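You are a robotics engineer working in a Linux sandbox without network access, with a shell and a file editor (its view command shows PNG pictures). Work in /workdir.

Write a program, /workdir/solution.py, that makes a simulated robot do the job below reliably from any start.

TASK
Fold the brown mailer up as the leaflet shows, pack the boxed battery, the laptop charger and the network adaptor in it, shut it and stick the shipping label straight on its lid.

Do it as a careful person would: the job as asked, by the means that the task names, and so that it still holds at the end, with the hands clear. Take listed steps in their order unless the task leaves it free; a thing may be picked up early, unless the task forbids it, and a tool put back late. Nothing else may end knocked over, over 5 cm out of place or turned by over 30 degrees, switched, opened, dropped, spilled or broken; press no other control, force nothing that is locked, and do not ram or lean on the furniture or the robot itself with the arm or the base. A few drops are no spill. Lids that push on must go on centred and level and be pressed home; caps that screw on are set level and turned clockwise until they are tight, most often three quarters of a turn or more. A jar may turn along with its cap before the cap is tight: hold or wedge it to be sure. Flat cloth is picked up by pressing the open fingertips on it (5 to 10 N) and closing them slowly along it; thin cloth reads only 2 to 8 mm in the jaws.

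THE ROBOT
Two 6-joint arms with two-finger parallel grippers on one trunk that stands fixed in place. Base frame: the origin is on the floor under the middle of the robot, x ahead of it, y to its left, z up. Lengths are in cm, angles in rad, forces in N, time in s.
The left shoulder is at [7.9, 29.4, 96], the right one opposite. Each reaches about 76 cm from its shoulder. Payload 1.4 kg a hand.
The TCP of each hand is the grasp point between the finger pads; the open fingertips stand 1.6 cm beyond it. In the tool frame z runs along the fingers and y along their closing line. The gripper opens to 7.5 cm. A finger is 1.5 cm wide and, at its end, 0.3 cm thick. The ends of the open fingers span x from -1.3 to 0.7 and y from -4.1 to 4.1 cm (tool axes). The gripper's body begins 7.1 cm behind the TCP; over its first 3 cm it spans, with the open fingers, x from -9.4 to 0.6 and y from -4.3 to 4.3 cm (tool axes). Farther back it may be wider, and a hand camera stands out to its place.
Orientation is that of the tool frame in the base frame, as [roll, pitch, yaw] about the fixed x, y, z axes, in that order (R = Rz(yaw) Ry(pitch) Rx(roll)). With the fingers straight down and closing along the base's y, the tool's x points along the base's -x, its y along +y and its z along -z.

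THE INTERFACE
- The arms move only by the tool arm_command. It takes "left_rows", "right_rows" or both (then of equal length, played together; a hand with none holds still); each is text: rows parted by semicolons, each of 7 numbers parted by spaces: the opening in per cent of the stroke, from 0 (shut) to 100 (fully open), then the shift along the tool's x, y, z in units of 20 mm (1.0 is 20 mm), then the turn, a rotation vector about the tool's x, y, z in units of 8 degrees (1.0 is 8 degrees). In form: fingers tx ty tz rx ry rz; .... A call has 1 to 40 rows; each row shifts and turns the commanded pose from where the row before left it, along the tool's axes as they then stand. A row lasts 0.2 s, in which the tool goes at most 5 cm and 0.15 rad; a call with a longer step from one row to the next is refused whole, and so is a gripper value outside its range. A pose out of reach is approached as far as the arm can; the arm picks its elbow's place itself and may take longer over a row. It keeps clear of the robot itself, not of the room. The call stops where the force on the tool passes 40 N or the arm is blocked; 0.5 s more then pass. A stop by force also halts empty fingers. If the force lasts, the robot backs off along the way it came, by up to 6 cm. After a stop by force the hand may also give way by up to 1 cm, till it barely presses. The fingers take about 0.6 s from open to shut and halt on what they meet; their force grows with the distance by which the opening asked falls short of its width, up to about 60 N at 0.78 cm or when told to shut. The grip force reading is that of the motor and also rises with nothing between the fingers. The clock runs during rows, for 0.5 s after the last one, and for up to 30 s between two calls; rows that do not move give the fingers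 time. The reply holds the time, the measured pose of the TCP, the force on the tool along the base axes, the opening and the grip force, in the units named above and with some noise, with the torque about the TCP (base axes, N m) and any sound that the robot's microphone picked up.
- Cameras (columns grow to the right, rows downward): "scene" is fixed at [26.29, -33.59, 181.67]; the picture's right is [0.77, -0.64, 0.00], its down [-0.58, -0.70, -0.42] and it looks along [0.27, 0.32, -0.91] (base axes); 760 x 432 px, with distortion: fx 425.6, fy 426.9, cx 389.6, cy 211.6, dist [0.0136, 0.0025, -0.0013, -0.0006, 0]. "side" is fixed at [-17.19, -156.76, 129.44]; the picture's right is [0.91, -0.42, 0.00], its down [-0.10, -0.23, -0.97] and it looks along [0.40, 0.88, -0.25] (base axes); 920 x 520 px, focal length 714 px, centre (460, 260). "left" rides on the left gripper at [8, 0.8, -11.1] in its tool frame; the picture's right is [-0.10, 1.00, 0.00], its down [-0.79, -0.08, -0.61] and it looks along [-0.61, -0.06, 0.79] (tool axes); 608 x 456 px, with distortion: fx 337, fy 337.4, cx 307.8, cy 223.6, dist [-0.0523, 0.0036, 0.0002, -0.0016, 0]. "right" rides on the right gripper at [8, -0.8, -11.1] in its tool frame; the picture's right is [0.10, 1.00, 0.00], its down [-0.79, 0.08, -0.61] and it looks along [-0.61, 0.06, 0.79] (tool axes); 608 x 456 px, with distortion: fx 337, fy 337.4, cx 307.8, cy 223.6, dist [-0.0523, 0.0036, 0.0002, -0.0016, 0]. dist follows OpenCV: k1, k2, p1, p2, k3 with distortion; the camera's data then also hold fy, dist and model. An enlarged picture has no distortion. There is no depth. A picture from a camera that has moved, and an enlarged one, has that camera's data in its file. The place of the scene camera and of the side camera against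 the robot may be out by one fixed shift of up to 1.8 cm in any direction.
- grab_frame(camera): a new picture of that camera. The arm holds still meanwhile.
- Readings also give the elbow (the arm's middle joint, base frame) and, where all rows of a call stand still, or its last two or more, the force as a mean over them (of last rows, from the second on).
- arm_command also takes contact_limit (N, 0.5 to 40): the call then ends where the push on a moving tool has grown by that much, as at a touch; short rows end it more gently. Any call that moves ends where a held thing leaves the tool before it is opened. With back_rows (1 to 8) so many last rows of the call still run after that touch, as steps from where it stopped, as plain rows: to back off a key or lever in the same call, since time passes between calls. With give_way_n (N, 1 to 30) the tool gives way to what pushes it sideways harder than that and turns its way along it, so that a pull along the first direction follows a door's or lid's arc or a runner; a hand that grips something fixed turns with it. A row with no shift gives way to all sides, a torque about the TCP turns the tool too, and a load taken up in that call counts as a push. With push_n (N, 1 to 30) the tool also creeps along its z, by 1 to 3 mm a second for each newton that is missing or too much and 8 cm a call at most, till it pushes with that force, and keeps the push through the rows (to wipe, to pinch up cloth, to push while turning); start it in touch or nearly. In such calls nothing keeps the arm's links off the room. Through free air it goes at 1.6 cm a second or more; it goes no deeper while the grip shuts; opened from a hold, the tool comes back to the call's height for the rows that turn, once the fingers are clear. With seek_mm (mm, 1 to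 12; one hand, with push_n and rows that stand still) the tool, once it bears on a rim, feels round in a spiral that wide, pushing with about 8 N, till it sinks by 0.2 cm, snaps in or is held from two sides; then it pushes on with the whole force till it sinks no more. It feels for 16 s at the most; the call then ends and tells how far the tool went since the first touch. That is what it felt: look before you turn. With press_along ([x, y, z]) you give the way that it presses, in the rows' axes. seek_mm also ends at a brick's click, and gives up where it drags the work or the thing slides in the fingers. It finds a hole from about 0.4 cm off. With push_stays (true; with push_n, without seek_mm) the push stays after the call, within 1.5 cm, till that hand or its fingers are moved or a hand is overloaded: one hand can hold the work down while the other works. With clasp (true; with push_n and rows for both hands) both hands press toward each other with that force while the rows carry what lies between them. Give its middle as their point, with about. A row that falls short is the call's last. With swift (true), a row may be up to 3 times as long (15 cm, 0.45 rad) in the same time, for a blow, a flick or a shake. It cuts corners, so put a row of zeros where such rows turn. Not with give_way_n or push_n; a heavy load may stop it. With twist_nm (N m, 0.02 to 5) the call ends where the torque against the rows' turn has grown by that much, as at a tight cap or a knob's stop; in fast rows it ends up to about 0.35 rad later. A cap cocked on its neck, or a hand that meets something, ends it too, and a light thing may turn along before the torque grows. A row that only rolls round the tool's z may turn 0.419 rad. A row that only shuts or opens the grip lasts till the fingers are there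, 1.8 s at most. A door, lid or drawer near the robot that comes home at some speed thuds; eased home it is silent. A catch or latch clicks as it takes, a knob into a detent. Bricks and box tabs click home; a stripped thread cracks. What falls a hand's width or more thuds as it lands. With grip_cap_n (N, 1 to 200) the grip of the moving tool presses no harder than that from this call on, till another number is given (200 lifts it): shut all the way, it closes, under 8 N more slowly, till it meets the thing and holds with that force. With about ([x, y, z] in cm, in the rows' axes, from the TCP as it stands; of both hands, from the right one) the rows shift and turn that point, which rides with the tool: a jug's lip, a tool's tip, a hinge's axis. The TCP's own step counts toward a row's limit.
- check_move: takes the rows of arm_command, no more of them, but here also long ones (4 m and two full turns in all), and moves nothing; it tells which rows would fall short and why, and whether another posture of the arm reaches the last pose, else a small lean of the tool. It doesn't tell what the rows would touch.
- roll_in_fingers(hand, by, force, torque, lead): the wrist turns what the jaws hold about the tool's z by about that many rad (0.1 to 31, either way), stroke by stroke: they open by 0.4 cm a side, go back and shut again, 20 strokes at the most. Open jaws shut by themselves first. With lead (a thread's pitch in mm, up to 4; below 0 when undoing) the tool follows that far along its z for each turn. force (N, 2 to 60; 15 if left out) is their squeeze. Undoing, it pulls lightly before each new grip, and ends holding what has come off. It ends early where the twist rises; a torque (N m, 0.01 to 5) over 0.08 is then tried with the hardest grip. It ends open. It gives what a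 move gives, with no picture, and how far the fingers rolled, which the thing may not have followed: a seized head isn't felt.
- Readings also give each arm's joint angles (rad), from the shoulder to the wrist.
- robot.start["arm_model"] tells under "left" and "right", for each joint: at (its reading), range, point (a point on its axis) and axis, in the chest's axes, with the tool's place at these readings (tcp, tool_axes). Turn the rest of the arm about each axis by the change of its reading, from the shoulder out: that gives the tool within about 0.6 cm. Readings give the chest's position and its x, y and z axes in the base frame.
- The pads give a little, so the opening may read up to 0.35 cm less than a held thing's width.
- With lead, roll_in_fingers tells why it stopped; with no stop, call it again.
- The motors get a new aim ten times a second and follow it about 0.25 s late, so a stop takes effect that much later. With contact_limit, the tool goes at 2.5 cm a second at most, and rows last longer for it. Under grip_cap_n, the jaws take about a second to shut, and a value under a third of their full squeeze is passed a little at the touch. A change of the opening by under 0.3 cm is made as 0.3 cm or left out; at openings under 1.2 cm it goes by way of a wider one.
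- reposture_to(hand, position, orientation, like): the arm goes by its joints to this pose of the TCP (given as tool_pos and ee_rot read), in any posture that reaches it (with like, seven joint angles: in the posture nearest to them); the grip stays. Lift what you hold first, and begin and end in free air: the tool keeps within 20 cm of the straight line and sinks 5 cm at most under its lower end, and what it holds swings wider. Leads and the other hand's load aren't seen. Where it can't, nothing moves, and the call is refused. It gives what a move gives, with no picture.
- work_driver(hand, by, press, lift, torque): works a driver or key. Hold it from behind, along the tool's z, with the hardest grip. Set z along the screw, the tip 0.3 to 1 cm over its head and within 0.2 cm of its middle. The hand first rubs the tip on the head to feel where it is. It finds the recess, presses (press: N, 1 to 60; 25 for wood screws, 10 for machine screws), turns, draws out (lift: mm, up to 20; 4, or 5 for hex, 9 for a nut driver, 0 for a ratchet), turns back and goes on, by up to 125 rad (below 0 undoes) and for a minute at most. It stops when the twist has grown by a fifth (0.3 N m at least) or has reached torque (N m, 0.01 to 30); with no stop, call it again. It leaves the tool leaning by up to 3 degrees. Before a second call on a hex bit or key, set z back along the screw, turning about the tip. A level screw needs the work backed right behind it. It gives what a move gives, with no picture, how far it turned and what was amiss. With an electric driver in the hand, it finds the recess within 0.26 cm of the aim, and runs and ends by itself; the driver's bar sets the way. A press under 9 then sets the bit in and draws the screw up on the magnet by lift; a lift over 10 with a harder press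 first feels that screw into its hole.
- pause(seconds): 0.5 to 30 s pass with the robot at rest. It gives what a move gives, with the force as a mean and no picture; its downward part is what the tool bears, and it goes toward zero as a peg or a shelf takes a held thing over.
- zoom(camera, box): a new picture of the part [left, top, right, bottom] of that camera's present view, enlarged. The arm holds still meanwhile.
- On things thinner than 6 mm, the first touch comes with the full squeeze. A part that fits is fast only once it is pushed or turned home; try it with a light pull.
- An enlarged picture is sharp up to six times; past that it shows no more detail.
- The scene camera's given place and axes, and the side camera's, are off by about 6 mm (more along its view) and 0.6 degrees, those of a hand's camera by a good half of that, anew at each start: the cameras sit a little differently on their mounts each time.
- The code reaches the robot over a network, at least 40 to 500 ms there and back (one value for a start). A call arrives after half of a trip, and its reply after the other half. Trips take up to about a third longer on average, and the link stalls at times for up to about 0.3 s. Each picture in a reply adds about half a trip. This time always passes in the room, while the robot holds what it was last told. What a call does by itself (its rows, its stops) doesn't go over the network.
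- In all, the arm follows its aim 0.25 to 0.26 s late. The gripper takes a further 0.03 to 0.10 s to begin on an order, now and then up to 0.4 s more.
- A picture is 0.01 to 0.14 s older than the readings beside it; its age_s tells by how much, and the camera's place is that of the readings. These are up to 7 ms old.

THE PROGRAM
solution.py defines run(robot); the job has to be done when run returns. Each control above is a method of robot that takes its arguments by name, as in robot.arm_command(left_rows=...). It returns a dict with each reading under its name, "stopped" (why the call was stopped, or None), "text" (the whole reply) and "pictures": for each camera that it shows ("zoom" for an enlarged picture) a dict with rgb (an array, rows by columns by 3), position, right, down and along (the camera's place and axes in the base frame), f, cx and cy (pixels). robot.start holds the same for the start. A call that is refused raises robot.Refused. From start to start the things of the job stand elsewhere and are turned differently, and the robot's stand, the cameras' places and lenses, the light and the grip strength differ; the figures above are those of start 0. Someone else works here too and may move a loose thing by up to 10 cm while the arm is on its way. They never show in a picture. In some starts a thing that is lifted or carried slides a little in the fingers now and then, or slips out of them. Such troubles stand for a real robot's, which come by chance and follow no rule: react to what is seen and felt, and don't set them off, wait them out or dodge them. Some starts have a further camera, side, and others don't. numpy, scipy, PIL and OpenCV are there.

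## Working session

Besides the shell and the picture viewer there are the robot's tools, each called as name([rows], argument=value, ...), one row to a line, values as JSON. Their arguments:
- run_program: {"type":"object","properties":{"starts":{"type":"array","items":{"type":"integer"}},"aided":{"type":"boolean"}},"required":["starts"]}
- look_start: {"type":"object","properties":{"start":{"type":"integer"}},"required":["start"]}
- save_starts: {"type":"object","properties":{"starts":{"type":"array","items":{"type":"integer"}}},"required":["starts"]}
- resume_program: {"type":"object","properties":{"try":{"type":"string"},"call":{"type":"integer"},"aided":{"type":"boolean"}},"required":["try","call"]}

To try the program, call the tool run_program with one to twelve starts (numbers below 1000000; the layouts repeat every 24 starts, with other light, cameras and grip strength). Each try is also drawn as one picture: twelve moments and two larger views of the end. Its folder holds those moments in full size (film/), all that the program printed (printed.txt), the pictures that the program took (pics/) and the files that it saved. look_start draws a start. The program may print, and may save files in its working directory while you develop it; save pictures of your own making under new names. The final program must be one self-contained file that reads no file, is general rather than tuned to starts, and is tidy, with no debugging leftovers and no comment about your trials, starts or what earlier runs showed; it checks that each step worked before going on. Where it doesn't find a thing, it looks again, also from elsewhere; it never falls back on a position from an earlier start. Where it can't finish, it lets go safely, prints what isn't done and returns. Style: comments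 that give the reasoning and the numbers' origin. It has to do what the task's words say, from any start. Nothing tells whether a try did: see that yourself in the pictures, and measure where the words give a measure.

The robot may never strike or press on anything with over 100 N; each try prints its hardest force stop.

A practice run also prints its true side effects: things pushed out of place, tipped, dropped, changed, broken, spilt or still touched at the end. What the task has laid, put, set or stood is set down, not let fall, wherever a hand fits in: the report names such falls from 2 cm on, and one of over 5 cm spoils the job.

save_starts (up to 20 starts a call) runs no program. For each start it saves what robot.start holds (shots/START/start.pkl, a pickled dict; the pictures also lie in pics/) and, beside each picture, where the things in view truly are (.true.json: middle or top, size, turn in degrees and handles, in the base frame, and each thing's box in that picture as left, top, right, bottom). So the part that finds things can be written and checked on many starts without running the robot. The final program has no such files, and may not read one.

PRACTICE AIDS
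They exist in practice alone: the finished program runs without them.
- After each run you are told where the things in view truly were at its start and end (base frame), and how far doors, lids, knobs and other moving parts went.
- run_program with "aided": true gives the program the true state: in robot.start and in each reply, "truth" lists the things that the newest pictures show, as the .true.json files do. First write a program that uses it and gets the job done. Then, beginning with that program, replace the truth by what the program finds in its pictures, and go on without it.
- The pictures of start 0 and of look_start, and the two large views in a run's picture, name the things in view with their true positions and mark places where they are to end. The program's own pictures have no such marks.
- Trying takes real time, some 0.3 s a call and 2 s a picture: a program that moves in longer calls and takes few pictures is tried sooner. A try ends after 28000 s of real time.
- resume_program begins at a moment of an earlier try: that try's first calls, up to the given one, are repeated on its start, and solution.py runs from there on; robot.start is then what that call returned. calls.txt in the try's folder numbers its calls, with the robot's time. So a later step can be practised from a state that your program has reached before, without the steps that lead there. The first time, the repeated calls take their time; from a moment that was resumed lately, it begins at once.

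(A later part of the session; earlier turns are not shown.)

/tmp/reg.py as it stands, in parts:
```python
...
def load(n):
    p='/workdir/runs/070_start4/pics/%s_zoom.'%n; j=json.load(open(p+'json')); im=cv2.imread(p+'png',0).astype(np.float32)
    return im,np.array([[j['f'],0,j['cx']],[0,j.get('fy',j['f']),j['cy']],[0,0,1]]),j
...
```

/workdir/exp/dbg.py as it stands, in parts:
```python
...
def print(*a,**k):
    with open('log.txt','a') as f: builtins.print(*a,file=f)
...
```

```bash
cd /workdir; cat dev/calfit.py dev/opt.py dev/dry.py dev/util.py dev/tops.py dev/sheet.py dev/py dev/log; ls runs | tail -30; ls runs/092*; ls shots/3 shots/3/pics; du -sh runs
```

```text
import sys; sys.path.insert(0,'/workdir/dev')
from util import *; from lib import *; import pickle
def flat_edges(step=0.5):
    pts=[];nrm=[]
    polys={n:np.array(v[3],'f4') for n,v in PANELS.items()}
    for n,P in polys.items():
        for a,b in zip(P,np.roll(P,-1,0)):
            L=np.linalg.norm(b-a); k=max(1,int(L/step)); t=(b-a)/L; o=np.array([t[1],-t[0]])
            for i in range(k):
                p=a+(b-a)*(i+.5)/k
                if any(cv2.pointPolygonTest(Q,tuple(map(float,p+o*d)),False)>=0 for Q in polys.values() for d in (.1,.4,.8)): continue
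                if abs(p[0])<1.3 and p[1]<-12 or abs(p[0])>25 and abs(p[1])<1.2: continue
                pts.append([*p,BOARD]); nrm.append([*o,0])
    return np.array(pts),np.array(nrm)
PTS,NRM=flat_edges()
def feats(v):
    f=v.rgb.astype('f4')+4
    return f[...,0]-f[...,2]*1.0, f.mean(-1)
def samp(im,p): return cv2.remap(im,p[...,0].astype('f4'),p[...,1].astype('f4'),cv2.INTER_LINEAR,borderMode=cv2.BORDER_REPLICATE)
def fit(v,B):
    T=v.T.copy(); P=apply(B,PTS); N=NRM@B[:3,:3].T
    rb,g=feats(v); R=v.rgb[...,0].astype('f4')
    for reach in (30,20,10,5,3,3):
        uv=v.project(P,T); t=v.project(P+np.cross(UP,N)*.05,T)-uv; n=np.c_[t[:,1],-t[:,0]]; n/=np.linalg.norm(n,axis=1)[:,None]+1e-9
        n*=np.sign(((v.project(P+N*.05,T)-uv)*n).sum(1))[:,None]
        s=np.arange(-reach-4,reach+4.1,.5); L=uv[:,None]+n[:,None]*s[None,:,None]
        a=samp(rb,L); r=samp(R,L)
        d=r[:,6:-10]-r[:,10:-6]; ok=(a[:,:-16]>25)&(a[:,16:]<0)&(samp(g,L)[:,16:]>50)
        d=d*ok; j=d.argmax(1); ii=np.arange(len(j))
        good=(d[ii,j]>20)&(uv>5).all(1)&(uv<v.size-5).all(1)&(j>0)&(j<d.shape[1]-1)
        j=np.clip(j,1,d.shape[1]-2); den=d[ii,j-1]-2*d[ii,j]+d[ii,j+1]
        off=s[8:-8][j]+.5*np.clip(.5*(d[ii,j-1]-d[ii,j+1])/np.where(den==0,1,den),-.5,.5)
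        tg=uv+n*off[:,None]
        def res(x): 
            return np.r_[((v.project(P[good],T@pose(rot(x[:3]),x[3:]))-tg[good])*n[good]).sum(1),x[3:]*(3 if reach>5 else .1)]
        o=least_squares(res,np.zeros(6),loss='cauchy',f_scale=reach/5); T=T@pose(rot(o.x[:3]),o.x[3:])
    e=res(o.x*0)[:-3]
    return T,good.sum(),np.median(np.abs(e)),tg[good]
if __name__=='__main__':
    D=pickle.load(open(rundir(sys.argv[1])+'/cal.pkl','rb')); B=D['B']; ims=[]
    for l in D['log']:
        v=View(l['pic']); T,n,e,tg=fit(v,B)
        M=inv(l['read'])@v.T; true=T@inv(M); l['true']=true; l['n']=n; l['cam']=T; l['M']=M; l['e']=e
        print(l['side'],n,round(e,2),'dp',true[:3,3]-l['read'][:3,3],'dR tool',np.degrees(rotvec(l['read'][:3,:3].T@true[:3,:3])),'dcam',T[:3,3]-v.T[:3,3],l['q'])
        im=v.rgb[:,:,::-1].copy()
        for p in v.project(apply(B,PTS)): cv2.circle(im,tuple(np.clip(p,-999,999).astype(int)),1,(0,0,255),-1)
        for p in v.project(apply(B,PTS),T): cv2.circle(im,tuple(np.clip(p,-999,999).astype(int)),1,(0,255,0),-1)
        ims.append(im); l.pop('pic')
    print(M)
    pickle.dump(D,open(f'/workdir/dev/cal{sys.argv[1]}.pkl','wb'))
    cv2.imwrite('/workdir/pics/cal.png',np.vstack([np.hstack(ims[i:i+3]) for i in (0,17)]))
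# offline search for hand orientations: several hands, key frames, several box poses
import sys,time; sys.path.insert(0,'/workdir/dev')
from lib import *
np.set_printoptions(precision=1,suppress=True,linewidth=200)
def Bx(x=42.5,y=0,yaw=-90): return pose(rot(UP*rad(yaw)),[x,y,74])
NAMES=list(PANELS)
NE=max(len(OUTLINE_PLANES[n][1]) for n in NAMES)
NN=np.array([np.resize(OUTLINE_PLANES[n][0],(NE,2)) for n in NAMES]); OO=np.array([np.resize(OUTLINE_PLANES[n][1],NE) for n in NAMES])
def prep(angles):
    fr=panel_frames(angles); I=np.array([inv(fr[n]) for n in NAMES])
    A=np.einsum('pek,pkj->pej',NN,I[:,:2,:]); A[:,:,3]-=OO
    return np.concatenate([A,I[:,2:3,:]],1).reshape(-1,4).astype(np.float32)
_hb={}
def balls_of(side,T,op):
    q,room=solve_arm(side,T); fr=chain(side,q)
    if (side,op) not in _hb: _hb[side,op]=hand_balls(side,op)
    return np.vstack([placed(T,_hb[side,op]),placed(pose(fr[3][:3,:3],fr[4][:3,3]),WRIST),placed(fr[3],WRIST_LINK),placed(fr[2],FOREARM)]),room,q
def marg(side,B,T,op,P,tip,skip,zone):
    balls,room,q=balls_of(side,T,op)
    m={'room':room*15,'trunk':gap_to_trunk(balls)}
    d=np.minimum(*(np.linalg.norm(balls[:,:3]-apply(T,np.array([tip[0],s*op*.0375,tip[2]])),axis=1) for s in (1,-1)))
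    near=placed(inv(B),balls[d>zone]); w=np.minimum(d[d>zone]/8,1)
    m['table']=((near[:,2]-near[:,3])/w).min()
    for A in P:
        G=(A[:,:3]@near[:,:3].T.astype(np.float32)+A[:,3:]).reshape(len(NAMES),NE+1,-1)
        b=G[:,:-1].max(1); h=abs(G[:,-1])-.15
        g=((np.hypot(np.maximum(b,0),np.maximum(h,0))+np.minimum(b,0)*(h<near[:,3])*.3-near[:,3])/w).min(1)
        for n,v in zip(NAMES,g):
            if n not in skip: m[n]=min(m.get(n,99),v)
    return m,balls
class Hand:
    """pts: tip positions per waypoint (None = absent); keys: waypoint indices that carry an orientation"""
    def __init__(s,side,pts,keys=(0,),op=0,tip=TIP,skip=(),zone=2.0,init=None,lo=(-75,-50,-200),hi=(75,75,200),pen=None,turn=None):
        s.__dict__.update(locals()); s.n=3*len(keys)
    def R(s,x,i):
        x=x.reshape(-1,3); Rm=ori(*[np.interp(i,s.keys,x[:,k]) for k in range(3)])
        return Rm if s.turn is None else s.turn[i]@Rm
def per(v,i): return v[i] if isinstance(v,list) else v
def evaluate(hands,x,Bs,P,cap=3,bound=-1e9):
    out=[]; tot=0; worst=99
    for B in Bs:
        for i in range(len(P)):
            k=0; bs=[]
            for h in hands:
                xx=x[k:k+h.n]; k+=h.n
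                if per(h.pts,i) is None: continue
                Rm=h.R(xx,i); tip=per(h.tip,i); tip=tip(Rm) if callable(tip) else tip
                m,b=marg(h.side,B,H(B,per(h.pts,i),Rm,tip),per(h.op,i),P[i],tip,per(h.skip,i),per(h.zone,i)); bs.append(b)
                if h.pen: m['pen']=h.pen(Rm,i)
                if len(bs)==2: m['hands']=gap_between(*bs)-1.5
                for n,v in m.items():
                    if v<cap+3: tot+=(cap+3-v)**2; out.append((v,h.side[0]+':'+n+'@%d'%i))
                    worst=min(worst,v)
            if min(worst,cap)<bound: return worst-1,out
    k=0; sm=0
    for h in hands:
        xx=x[k:k+h.n].reshape(-1,3); k+=h.n; sm+=np.abs(np.diff(xx,axis=0)).sum()
    return min(worst,cap)-0.004*tot/len(P)/len(Bs)-sm*0.002,out
def optimise(hands,states,Bs=None,starts=4,iters=350,seed=0,cap=3,pool=250):
    Bs=Bs or [Bx()]; rng=np.random.default_rng(seed)
    P=[[prep(a) for a in (st if isinstance(st,list) else [st])] for st in states]
    lo=np.concatenate([np.tile(h.lo,len(h.keys)) for h in hands]).astype(float); hi=np.concatenate([np.tile(h.hi,len(h.keys)) for h in hands]).astype(float)
    def sample():
        return np.concatenate([np.tile(rng.uniform(h.lo,h.hi),len(h.keys)) if h.init is None else np.resize(h.init,h.n)+rng.normal(0,4,h.n) for h in hands])
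    cand=[]; bound=-1e9
    for _ in range(pool):
        x=np.clip(sample(),lo,hi); cand.append((evaluate(hands,x,Bs,P,cap,bound)[0],x)); cand.sort(key=lambda c:-c[0]); cand=cand[:starts]
        if len(cand)==starts: bound=cand[-1][0]
    res=[]
    for f,x in cand:
        sig=15.
        for it in range(iters):
            d=rng.normal(0,sig,len(x))*(rng.random(len(x))<max(.4,2/len(x)))
            y=np.clip(x+d,lo,hi); g=evaluate(hands,y,Bs,P,cap,f)[0]
            if g>f: f,x=g,y; sig=min(sig*1.3,25)
            else: sig=max(sig*.96,2)
        res.append((f,x))
    res.sort(key=lambda c:-c[0])
    for f,x in res:
        k=0; s=''
        for h in hands: s+=' %s %s'%(h.side[0],np.round(x[k:k+h.n]).astype(int).reshape(-1,3).tolist()); k+=h.n
        o=sorted(evaluate(hands,x,Bs,P,cap)[1]); seen=[]; 
        for v,n in o:
            if n.split('@')[0] not in [a.split('@')[0] for _,a in seen]: seen.append((v,n))
        print('%.1f'%f,s,' '.join('%s=%.1f'%(n,v) for v,n in seen[:4]))
    return res[0][1]
def arc_front(a,r,X,off=.45): return np.array([X,-4.9-r*np.cos(rad(a))-off*np.sin(rad(a)),max(.15,.15+r*np.sin(rad(a))-off*np.cos(rad(a)))])
def arc_back(a,r,X,off=.45): return arc_front(a,r,X,off)*(1,-1,1)
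def on(name,p,ang): return apply(panel_frames(ang)[name],p)
# dry run of solution.py on a perfect fake robot: usage dry.py [start] [cx cy yaw]
import sys,os,pickle,json,copy,time
import numpy as np
os.makedirs('/tmp/dry',exist_ok=True); os.chdir('/tmp/dry')
if os.path.exists('log.txt'): os.remove('log.txt')
sys.path.insert(0,'/workdir'); import solution as S
from scipy.spatial.transform import Rotation
class Fake:
    class Refused(Exception): pass
    def __init__(s,k):
        s.start=pickle.load(open(f'/workdir/shots/{k}/start.pkl','rb')); s.pics=s.start['pictures']
        s.r={k:v for k,v in s.start.items() if k!='pictures'}; s.r['stopped']=None; s.r['text']=''; s.r['truth']=[]
        if not getattr(S,'RESUME',None): s.r['truth']=[t for t in json.load(open(f'/workdir/shots/{k}/pics/000_scene.true.json'))['things'] if t['name']=='brown mailer']
        s.start=dict(s.r,pictures=s.pics); s.T={a:S.pose(Rotation.from_euler('xyz',s.r[a+'_ee_rot']).as_matrix(),s.r[a+'_tool_pos']) for a in S.SIDES}
        if getattr(S,'RESUME',None): 
            s.T=dict(pickle.loads(S.base64.b64decode(S.RESUME))['state'][0])
            for a in S.SIDES: s.r[a+'_tool_pos']=list(s.T[a][:3,3]); s.r[a+'_ee_rot']=list(Rotation.from_matrix(s.T[a][:3,:3]).as_euler('xyz'))
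            s.start=dict(s.r,pictures=s.pics)
    def arm_command(s,**k):
        for a in S.SIDES:
            rows=k.get(a+'_rows')
            if rows:
                for r in rows.split(';'):
                    v=np.array(r.split(),float)
                    assert np.linalg.norm(v[1:4])*2<=5 and np.linalg.norm(v[4:])*S.rad(8)<=.15,v
                    s.T[a]=s.T[a]@S.pose(S.rot(v[4:]*S.rad(8)),v[1:4]*2)
                n=rows.count(';')+1; s.r[a+'_gripper_width']=v[0]*.075
            s.r[a+'_tool_pos']=list(s.T[a][:3,3]); s.r[a+'_ee_rot']=list(Rotation.from_matrix(s.T[a][:3,:3]).as_euler('xyz'))
        if len(sys.argv)>2: s.r['truth']=[dict(name='brown mailer',centre=[float(v) for v in sys.argv[2:4]]+[74],yaw=float(sys.argv[4]))]+[dict(name='brown mailer '+n,now=85) for n in ('front wall','back wall')]
        s.r['clock']+=n*.2+.6; return dict(s.r)
    def reposture_to(s,hand,position,orientation,**k):
        s.T[hand]=S.pose(Rotation.from_euler('xyz',orientation).as_matrix(),position); s.r[hand+'_tool_pos']=position; s.r[hand+'_ee_rot']=orientation; return dict(s.r)
    def pause(s,seconds): return dict(s.r)
    def grab_frame(s,camera): return dict(s.r,pictures={camera:s.pics[camera]})
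    def zoom(s,camera,box): return dict(s.r,pictures={'zoom':s.pics[camera]})
S.say=lambda *a,**k:None
t=time.time(); f=Fake(int(sys.argv[1]) if len(sys.argv)>1 else 4)
try: S.run(f)
finally: print(open('log.txt').read() if os.path.exists('log.txt') else '', 'sim %.0f cpu %.0f'%(f.r['clock'],time.time()-t))
import json, cv2, numpy as np, glob
np.set_printoptions(precision=2,suppress=True,linewidth=200)
def loadpic(path):
    path=path.replace('.png','').replace('.json','')
    p={k:(np.array(v) if isinstance(v,list) else v) for k,v in json.load(open(path+'.json')).items()}
    p['rgb']=cv2.imread(path+'.png')[:,:,::-1].copy()
    return p
def rundir(n): return glob.glob(f'/workdir/runs/{int(n):03d}_*')[0]
import sys; sys.path.insert(0,'/workdir/dev')
from util import *; from lib import *
S=3.6
def top(v,z=74):
    xs=np.arange(95,5,-1/S); ys=np.arange(65,-65,-1/S)
    P=np.stack(np.broadcast_arrays(xs[:,None],ys[None,:],z),-1).astype(float)
    uv=v.project(P).astype(np.float32)
    return cv2.remap(v.rgb,uv[...,0],uv[...,1],cv2.INTER_LINEAR)[:,:,::-1].copy()
px=lambda P: np.round(np.stack([(65-P[...,1])*S,(95-P[...,0])*S],-1)).astype(np.int32)
ims=[]
for k in range(24):
    im=top(View(loadpic(f'shots/{k}/pics/000_scene.png')))
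    B=pose(rot(UP*rad(-90)),[37,0,74])
    for n,(p,_,_,o) in PANELS.items():
        cv2.polylines(im,[px(apply(B,np.c_[o,np.zeros(len(o))]))],True,(0,0,255),1)
    cv2.putText(im,str(k),(5,20),0,.7,(0,255,255),2); ims.append(im)
for h in (0,1):
    cv2.imwrite(f'pics/tops{h}.png',np.vstack([np.hstack(ims[h*12+i:h*12+i+4]) for i in (0,4,8)]))
import sys; sys.path.insert(0,'/workdir/dev')
from util import *
import os
# usage: sheet.py run pattern cols width [first last]
d=rundir(sys.argv[1]); fs=sorted(glob.glob(d+'/pics/*'+sys.argv[2]+'.png'),key=lambda f:int(os.path.basename(f).split('_')[0])); cols=int(sys.argv[3]); w=int(sys.argv[4])
fs=[f for f in fs if not os.path.basename(f).startswith('000')]
if len(sys.argv)>5: fs=eval('fs['+sys.argv[5]+']') if ':' in sys.argv[5] else [fs[int(i)] for i in sys.argv[5].split(',')]
ims=[]
for f in fs:
    im=cv2.imread(f); im=cv2.resize(im,(w,int(w*im.shape[0]/im.shape[1])),interpolation=cv2.INTER_AREA); cv2.putText(im,os.path.basename(f)[:-4],(3,14),0,.5,(0,255,255),1); ims.append(im)
h=max(i.shape[0] for i in ims); ims=[np.pad(i,((0,h-i.shape[0]),(0,0),(0,0))) for i in ims]
while len(ims)%cols: ims.append(ims[0]*0)
cv2.imwrite('/workdir/pics/sheet.png',np.vstack([np.hstack(ims[i:i+cols]) for i in range(0,len(ims),cols)]))
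#!/bin/bash
OMP_NUM_THREADS=1 OPENBLAS_NUM_THREADS=1 PYTHONPATH=/workdir/dev:$PYTHONPATH exec python3 "$@"
#!/bin/bash
cd /workdir; cat $(dev/last)/log.txt | grep -v 'trunk' | sed 's/  */ /g; s/\[ /[/g; s/ \]/]/g' | cut -c1-${1:-220}
066_start4
067_start4
068_start4
069_start4
070_start4
071_start4
072_start4
073_start4
074_start4
075_start4
076_start4
077_start4
078_start4
079_start4
080_start4
081_start4
082_start4
083_start4
084_start2
084_start5
084_start6
084_start9
085_start4
086_start4
087_start4
088_start4
089_start4
090_start4
091_start4
092_start4
calls.txt
film
film.png
log.txt
pics
printed.txt
solution.py
state_letgo.pkl
state_stick.pkl
shots/3:
pics
start.pkl

shots/3/pics:
000_left.json
000_left.png
000_left.true.json
000_right.json
000_right.png
000_right.true.json
000_scene.json
000_scene.png
000_scene.true.json
000_side.json
000_side.png
000_side.true.json
685M	runs
```

View /workdir/start0/pics/000_scene.png

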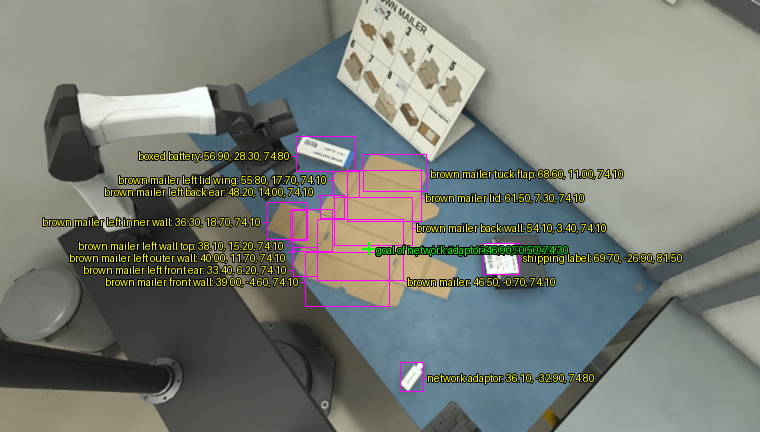

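```bash
cd /workdir; cat > /tmp/lay.py <<'E'
import json,glob,pickle,numpy as np
for k in range(24):
    T={}
    for c in ('scene','side','left','right'):
        try:
            for t in json.load(open(f'/workdir/shots/{k}/pics/000_{c}.true.json'))['things']: T.setdefault(t['name'],t)
        except Exception as e: pass
    s=''
    for n in ('brown mailer','boxed battery','laptop charger','network adaptor','shipping label'):
        t=T.get(n); s+=' | %5.1f %5.1f %4.0f'%(*t['centre'][:2],t['yaw']) if t else ' |      -          '
    print('%2d'%k,s,[n for n in T if not n.startswith('brown') and n not in ('boxed battery','laptop charger','network adaptor','shipping label')])
print(json.dumps(json.load(open('/workdir/shots/0/pics/000_scene.true.json'))['things'][:3])[:1500])
E
python3 /tmp/lay.py; sed -i 's/\[37,0,74\]/[42,0,74]/' dev/tops.py; dev/py dev/tops.py; cat runs/092*/printed.txt | head -30
```

```text
 0  |  46.5  -0.7  -62 |  56.9  28.3  120 |  38.5  41.2 -105 |  36.1 -32.9   10 |  69.7 -26.9 -128 []
 1  |  47.5  -4.1 -110 |  57.1  28.3   23 |  47.9  43.0    1 |  30.8 -29.4  145 |  55.2 -39.1  -70 []
 2  |  40.6   6.5  -86 |  58.7  35.0 -123 |  39.9  42.4  -35 |  54.7 -20.4  161 |  64.8 -32.1  -76 []
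 3  |  42.4   2.2 -100 |  56.8  42.6  141 |  62.3  25.4 -168 |  37.4 -32.0    8 |  46.8 -37.3  -77 []
 4  |  45.3   2.2  -81 |  56.8  41.1  -91 |  33.1  35.3   85 |  58.2 -16.3   33 |  58.4 -30.0 -102 []
 5  |  43.8   1.0  -82 |  65.4  29.9   63 |  49.8  38.4  159 |  44.2 -38.0   30 |  54.9 -39.8  -96 []
 6  |  43.8   8.6  -87 |  59.6  38.1 -166 |  43.3  39.9   39 |  48.9 -24.1   16 |  63.5 -37.6  -79 ['label feeder']
 7  |  47.3   6.5 -113 |  64.9  27.1  -83 |  47.2  35.8   17 |  57.1 -28.1   -5 |  67.7 -26.7 -126 []
 8  |  31.4   4.0 -106 |  50.7  36.2   78 |  37.3  41.3  -82 |  28.9 -42.4  -94 |  52.6 -27.8  -69 []
 9  |  45.6   6.7 -110 |  54.6  42.4   57 |  35.0  46.7  -83 |  49.6 -25.3   17 |  53.8 -37.0  -91 ['label feeder']
10  |  38.1  -4.1  -88 |  35.9  37.7  -99 |  62.1  20.1 -177 |  30.4 -34.3  -54 |  62.1 -24.1  -93 []
11  |  40.3 -12.5   32 |  54.7  27.2  155 |  30.5  31.7 -147 |  26.5 -31.5   41 |  43.4 -39.2  -81 []
12  |  52.2   8.5  109 |  66.7  27.1   -3 |  49.6  35.5  153 |  38.6 -50.2  136 |  66.3 -35.6 -115 []
13  |  37.6  -9.6  -78 |  50.1  28.2   94 |  40.4  39.9   -1 |  54.9 -28.8  130 |  54.6 -45.1  -94 []
14  |  47.6   2.0 -120 |  52.0  40.3  109 |  31.2  43.1   69 |  36.7 -32.8  -91 |  56.2 -30.5 -108 []
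15  |  50.8  15.6   54 |  54.6  46.0   23 |  36.5  45.6  -72 |  31.9 -27.8   62 |  45.5 -30.5  -97 []
16  |  39.0  -3.7  -78 |  58.6  26.4   80 |  44.9  33.5  121 |  53.8 -23.3  -92 |  43.2 -46.2  -65 []
17  |  46.3  11.0 -131 |  56.3  42.3  -80 |  40.1  38.3  157 |  35.0 -16.1 -124 |  44.6 -29.2  -65 ['label feeder']
18  |  46.4 -21.0  -16 |  40.9  26.0  -12 |  30.1  11.0  158 |  27.8 -36.9   95 |  35.1 -38.5 -115 ['label feeder']
19  |  49.2   0.9  122 |  58.3  30.8  -99 |  48.2  28.4   51 |  44.7 -29.5  129 |  59.6 -40.6  -73 ['label feeder']
20  |  36.9  -7.4 -110 |  37.4  27.7 -160 |  54.7  22.6  133 |  35.6 -50.8 -155 |  56.0 -42.2  -63 []
21  |  43.4  -4.5  -93 |  51.1  34.3 -162 |  67.2  39.2   41 |  51.5 -43.3  -47 |  69.8 -31.0 -102 []
22  |  36.0  -4.2 -111 |  33.9  33.5  -35 |  27.2  18.0 -158 |  30.6 -44.8 -108 |  47.5 -42.2  -56 []
23  |  36.4  -7.2  -80 |  55.2  22.4 -170 |  33.2  30.5   22 |  30.6 -36.5  -91 |  37.4 -45.7  -94 []
[{"name": "brown mailer", "centre": [46.5, -0.7, 74.1], "size": [20.6, 9.8, 0.3], "yaw": -62.0, "tilt": 0, "foot_top_z": [74.0, 74.3], "box": [317, 219, 403, 280]}, {"name": "boxed battery", "centre": [56.9, 28.3, 74.8], "size": [16.4, 5.6, 1.7], "yaw": 120.0, "tilt": 0, "foot_top_z": [74.0, 75.7], "box": [296, 136, 355, 171]}, {"name": "brown mailer inside", "top": [46.9, -0.5, 74.3], "size": [16.2, 7.1], "yaw": -62.0}]
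```

View /workdir/pics/tops0.png

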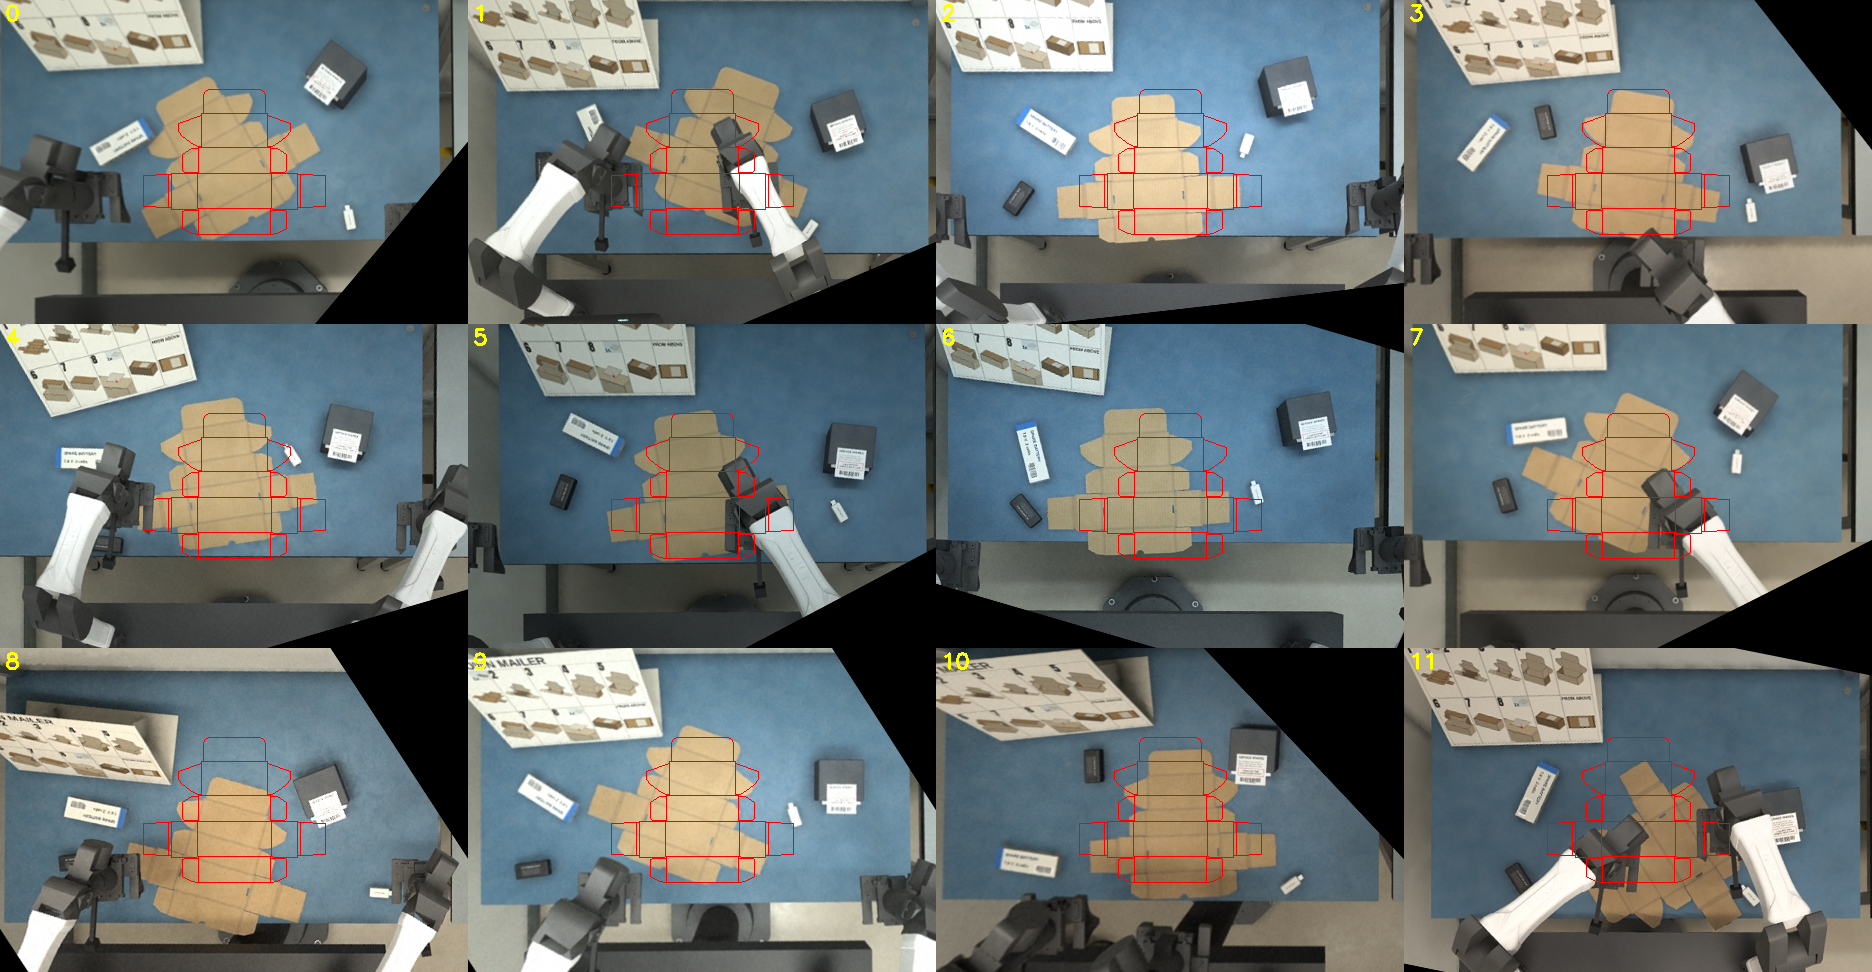

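View /workdir/pics/tops1.png

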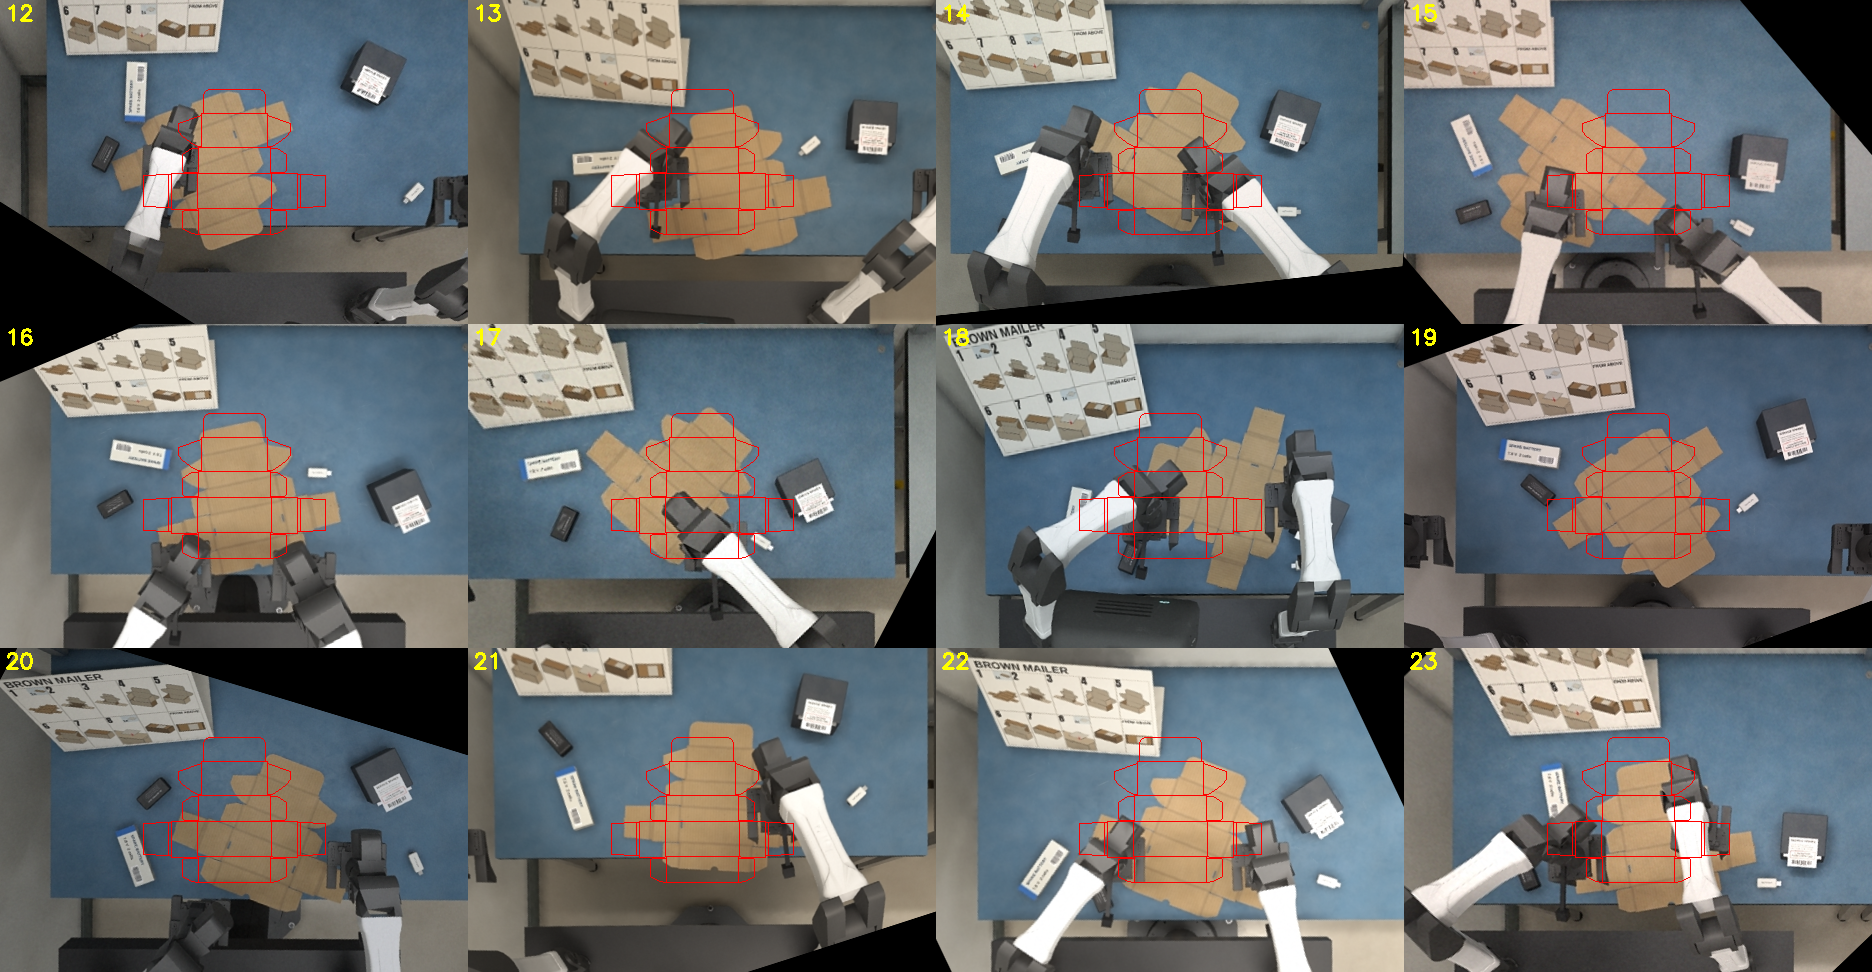

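```bash
cd /workdir; ls -ld --time-style=full-iso runs/05[0-5]* runs/06[2-6]* runs/08[34]* | awk '{print $7,$9}'; tail -2 runs/054*/calls.txt | cut -c1-200; head -3 runs/054*/calls.txt | cut -c1-200; grep -h -o '"name": "label feeder"[^}]*}' shots/6/pics/*.true.json shots/17/pics/*.true.json | head -3;  grep -h -o '"name": "shipping label"[^}]*}' shots/6/pics/*.true.json shots/17/pics/*scene.true.json| head -3; for r in 003 004 005 007 008 009; do echo "--- $r"; tail -22 runs/${r}_*/solution.py | cut -c1-170 | grep -v "^$" | tail -12; cat runs/${r}_*/log.txt 2>/dev/null | head -8 | cut -c1-200; done 2>&1 | tail -90
```

```text
02:42:01.136595053 runs/050_start4
02:45:53.356604848 runs/051_start4
02:50:36.140616775 runs/052_start4
02:53:39.404624505 runs/053_start4
02:57:56.288635340 runs/054_start4
03:05:52.932655444 runs/055_start4
03:57:14.644785426 runs/062_start4
04:00:18.112793164 runs/063_start4
04:08:30.496813932 runs/064_start4
04:18:14.444838562 runs/065_start4
04:25:39.252857323 runs/066_start4
05:47:58.973065672 runs/083_start4
06:08:20.617117199 runs/084_start2
06:08:12.389116852 runs/084_start5
06:07:48.273115835 runs/084_start6
06:08:17.941117086 runs/084_start9
159 385.0 s arm_command
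160 385.2 s zoom
1 3.6 s arm_command
2 5.8 s arm_command
3 9.3 s arm_command
"name": "label feeder", "centre": [67.9, -36.7, 77.7], "size": [12.0, 11.8, 7.5], "yaw": -79.0, "tilt": 0, "foot_top_z": [74.0, 81.5], "box": [-11, 354, -7, 363]}
"name": "label feeder", "centre": [67.9, -36.7, 77.7], "size": [12.0, 11.8, 7.5], "yaw": -79.0, "tilt": 0, "foot_top_z": [74.0, 81.5], "box": [276, 309, 361, 389]}
"name": "label feeder", "centre": [67.9, -36.7, 77.7], "size": [12.0, 11.8, 7.5], "yaw": -79.0, "tilt": 0, "foot_top_z": [74.0, 81.5], "box": [507, 61, 584, 136]}
"name": "shipping label", "centre": [63.5, -37.6, 81.5], "size": [7.6, 7.6, 0.0], "yaw": -79.0, "tilt": 0, "foot_top_z": [81.5, 81.6]}
"name": "shipping label", "centre": [63.5, -37.6, 81.5], "size": [7.6, 7.6, 0.0], "yaw": -79.0, "tilt": 0, "foot_top_z": [81.5, 81.6], "box": [289, 341, 346, 370]}
"name": "shipping label", "centre": [63.5, -37.6, 81.5], "size": [7.6, 7.6, 0.0], "yaw": -79.0, "tilt": 0, "foot_top_z": [81.5, 81.6], "box": [537, 89, 585, 133]}
--- 003
import numpy as np
def run(robot):
    r=robot.zoom(camera='scene', box=[205,0,405,130])
    print(r['text'])
    print({k:(v if k!='rgb' else v.shape) for k,v in r['pictures']['zoom'].items()})
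    for b in ([215,10,310,70],[300,10,395,70],[215,60,310,120],[300,60,395,120],[280,130,500,310],[490,170,580,260]):
        r=robot.zoom(camera='scene', box=b)
    r=robot.grab_frame(camera='side')
    print(r['text'])
    print([k for k in dir(robot) if not k.startswith('_')])
--- 004
        r=robot.arm_command(right_rows='100 0 0 0.1 0 0 0'); P(r)
    for i in range(5):
        r=robot.arm_command(right_rows='100 0 0 -0.1 0 0 0'); P(r)
    for i in range(5):
        r=robot.arm_command(right_rows='100 0 0.1 0 0 0 0'); P(r)
    for i in range(5):
        r=robot.arm_command(right_rows='100 0 -0.1 0 0 0 0'); P(r)
    r=robot.pause(seconds=2);P(r); print(r['text'])
    r=robot.check_move(right_rows='100 -30 0 0 0 0 0');print(r['text'], r.keys())
    r=robot.arm_command(right_rows='0 0 0 0 0 0 0'); P(r)
    r=robot.grab_frame(camera='right'); print(r['text'], r.keys()); print(r.get('truth'))
    r=robot.zoom(camera='side',box=[300,50,600,350])
--- 005
import numpy as np, time
def run(robot):
    r=robot.zoom(camera='scene', box=[230,130,530,340])
    for y in (135,200,265):
        for x in (250,335,420):
            r=robot.zoom(camera='scene', box=[x,y,x+120,y+72])
--- 007
    R.move('left',pose(frame([0,0,-1],[-1,0,0]),[28,42,98]))
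    v=View(robot.start['pictures']['scene'])
    P=np.array([45,-12,120.]); d=unit(P-v.T[:3,3])
    for name,Rm,g in (('a',frame(np.cross(d,[0,-1,0]),d*-1),0),('a',frame(np.cross(d,[0,-1,0]),d*-1),100),('b',frame(np.cross(d,[0,-1,0]),[0,1,0]),0),('b',frame(np.cross(
        Rm=frame(Rm[:,2]*np.sign(Rm[0,2]),Rm[:,0] if name=='b' else d)
        T=pose(Rm,P)
        print(solve_arm('right',T))
        R.move('right',T,grip=g); R.move('right',[T]*4)
        c=v.project(apply(T,[-3,0,-6]))
        p=robot.zoom(camera='scene',box=[float(c[0]-70),float(c[1]-55),float(c[0]+70),float(c[1]+55)])['pictures']['zoom']
        log.append(dict(T=R.at('right'),pic=p,hand=R.picture('right')))
    pickle.dump(log,open('log.pkl','wb'))
--- 008
    for z in (1.2,.9,.6,.3,0,-.3,-.6,-1,-1.5):
        R.move('right',[hand(B,[4,0,z],zr,xr)]*3); say(R,B,'right')
    zl,xl=[1,0,-1],[0,-1,0]
    R.move('left',hand(B,[-27,2.5,8],zl,xl),grip=0)
    for z in (2,1,.6,.3,0,-.3):
        R.move('left',[hand(B,[-27,2.5,z],zl,xl)]*3); say(R,B,'left')
    for x in (-26,-25.5,-25,-24.5,-24,-23.5):
        R.move('left',[hand(B,[x,2.5,-.1],zl,xl)]*2,speed=3); say(R,B,'left')
    shot(R,B,'side',(-15,0,3),20)
    for a in (3,6,10,20,30):
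        R.move('left',[hand(B,[-10.3-13.2*np.cos(rad(a)),2.5,13.2*np.sin(rad(a))],zl,xl)]*2,speed=3); say(R,B,'left',a)
    shot(R,B,'side',(-15,0,3),20)
--- 009
    R.move('right',hand(B,[4,0,-2],zr,xr),speed=3); say(R,B,'right')
    for tilt in (5,15,25):
        zl,xl=[np.tan(rad(tilt)),0,-1],[0,-1,0]
        R.move('left',hand(B,[-27,2.5,4],zl,xl),grip=0)
        for z in (1,.3,-.1):
            R.move('left',[hand(B,[-26.5,2.5,z],zl,xl)]*3); say(R,B,'left')
        for x in (-25,-24):
            R.move('left',[hand(B,[x,2.5,-.1],zl,xl)]*2,speed=3); say(R,B,'left')
        for a in (3,6,10,20):
            R.move('left',[hand(B,[-10.3-13.7*np.cos(rad(a)),2.5,13.7*np.sin(rad(a))],zl,xl)]*2,speed=3); say(R,B,'left',a)
        if ang(R,'left outer wall')>3: break
    shot(R,B,'side',(-15,0,3),20); R.picture('left')
 r t=7 tip [3.99 0.21 0.37] aim [ 4. -0. -2.] F [ 2.3  -5.32 11.7 ] w 0.0   | [45.3, 2.2, 74.1] yaw -81.0 tilt 0 | fw=0 row=0 bw=0 rfe=0 rbe=0 rwt=-0 riw=-0 l=-0 low=-0 lfe=0
 l t=11 tip [-26.62   2.5    1.37] aim [-26.5   2.5   1. ] F [-0.2   0.03  0.9 ] w 0.0   | [45.3, 2.2, 74.1] yaw -81.0 tilt 0 | liw=-0 lwt=-0 fw=0 row=0 bw=0 rfe=0 rbe=0 low=0 rwt=-0 lbe=0
 l t=12 tip [-26.56   2.5    0.63] aim [-26.5   2.5   0.3] F [-0.15 -5.44  0.9 ] w 0.0   | [45.3, 2.2, 74.1] yaw -81.0 tilt 0 | liw=-0 lwt=-0 fw=0 row=0 bw=0 rfe=0 rbe=0 low=0 rwt=-0 lbe=0
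 l t=13 tip [-26.58   2.42   0.22] aim [-26.5   2.5  -0.1] F [-1.66 -2.17  2.3 ] w 0.0   | [45.3, 2.2, 74.1] yaw -81.0 tilt 0 | liw=-0 lwt=-0 fw=0 row=0 bw=0 rfe=0 rbe=0 low=0 rwt=-0 lbe=0
 l t=15 tip [-25.54   2.58   0.23] aim [-25.    2.5  -0.1] F [-0.33  8.15 -0.6 ] w 0.0   | [45.3, 2.2, 74.1] yaw -81.0 tilt 0 | liw=0 lwt=-0 fw=0 row=0 bw=0 rfe=0 rbe=0 low=0 rwt=-0 lbe=0
 l t=16 tip [-25.48   2.55   0.21] aim [-24.    2.5  -0.1] F [-3.48 -2.18  1.5 ] w 0.0   | [45.3, 2.2, 74.1] yaw -81.0 tilt 0 | liw=0 lwt=-0 fw=0 row=0 bw=0 rfe=0 rbe=0 low=0 rwt=-0 lbe=0
3 l t=17 tip [-25.48   2.5    0.32] aim [-23.98   2.5    0.72] F [-4.15 -0.66 -0.2 ] w 0.0   | [45.3, 2.2, 74.1] yaw -81.0 tilt 0 | liw=0 lwt=0 fw=0 row=0 bw=0 rfe=0 rbe=0 low=0 rwt=-0 lbe=0
6 l t=19 tip [-25.48   2.5    0.79] aim [-23.92   2.5    1.43] F [-3.62  0.78 -0.8 ] w 0.0   | [45.3, 2.2, 74.1] yaw -81.0 tilt 0 | liw=1 lwt=1 fw=0 row=0 bw=0 rfe=0 rbe=0 low=1 rwt=-0 lbe=0
```

```bash
cd /workdir; ls runs/006*/pics | head -5; python3 dev/sheet.py 6 right 3 608 0,3,5; python3 - <<'E'
import pickle,numpy as np
for k in range(24):
    s=pickle.load(open(f'/workdir/shots/{k}/start.pkl','rb')); print(k,s['left_tool_pos'],s['right_tool_pos'],np.round(s['pictures']['scene']['position']),round(s['pictures']['scene']['f']))
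E
```

```text
000_left.json
000_left.png
000_right.json
000_right.png
000_scene.json
0 [34.14, 19.81, 95.59] [26.79, -46.1, 99.78] [ 26. -34. 182.] 426
1 [30.2, 14.58, 97.98] [29.4, -15.86, 99.19] [  0. -25. 215.] 586
2 [23.99, 49.33, 99.41] [28.05, -43.86, 95.44] [ 14.   2. 188.] 559
3 [25.74, 46.49, 101.37] [25.49, -8.72, 100.39] [ 46.  -3. 184.] 359
4 [32.77, 22.15, 99.03] [27.89, -44.15, 100.6] [ 11.  -9. 215.] 586
5 [26.57, 46.08, 95.42] [29.97, -14.83, 97.57] [ 18. -14. 178.] 436
6 [24.09, 48.76, 100.81] [28.16, -43.95, 95.47] [ 29.  11. 191.] 541
7 [25.11, 47.75, 100.95] [32.38, -8.55, 95.57] [ 30.   0. 180.] 410
8 [35.01, 18.5, 95.55] [34.23, -50.5, 95.44] [ 68. -38. 219.] 586
9 [29.84, 14.99, 99.7] [27.99, -43.2, 95.4] [ 55. -13. 185.] 373
10 [31.24, 10.46, 95.54] [29.06, -16.29, 100.92] [ 75. -43. 167.] 440
11 [27.03, 4.76, 95.56] [33.69, -20.66, 95.52] [ 20.  -6. 190.] 498
12 [34.89, 18.82, 95.55] [26.47, -46.28, 99.27] [  9.  24. 219.] 586
13 [32.71, 7.79, 95.53] [30.19, -55.48, 95.59] [  1. -10. 221.] 586
14 [35.32, 18.3, 95.53] [32.18, -8.65, 95.54] [ 20.   1. 184.] 586
15 [32.51, 22.1, 95.5] [26.54, -5.76, 95.55] [ 39.  19. 192.] 438
16 [31.04, 11.43, 95.57] [30.18, -14.1, 101.51] [ 58.  -3. 188.] 377
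17 [21.93, 49.91, 99.5] [27.02, -4.65, 98.32] [ 26. -11. 184.] 317
18 [27.27, 3.09, 95.52] [26.9, -28.92, 101.56] [ -9. -11. 213.] 586
19 [26.55, 45.95, 95.49] [25.78, -47.01, 97.74] [ 24.  -8. 182.] 467
20 [26.61, 5.4, 95.57] [37.63, -28.81, 95.53] [ 64. -13. 187.] 499
21 [26.75, 45.64, 101.14] [35.62, -17.29, 95.57] [ 20.  -6. 185.] 448
22 [32.64, 8.03, 95.54] [31.73, -23.41, 99.8] [ 40. -14. 222.] 483
23 [26.9, 5.53, 95.55] [32.42, -22.59, 99.02] [  4. -42. 211.] 488
```

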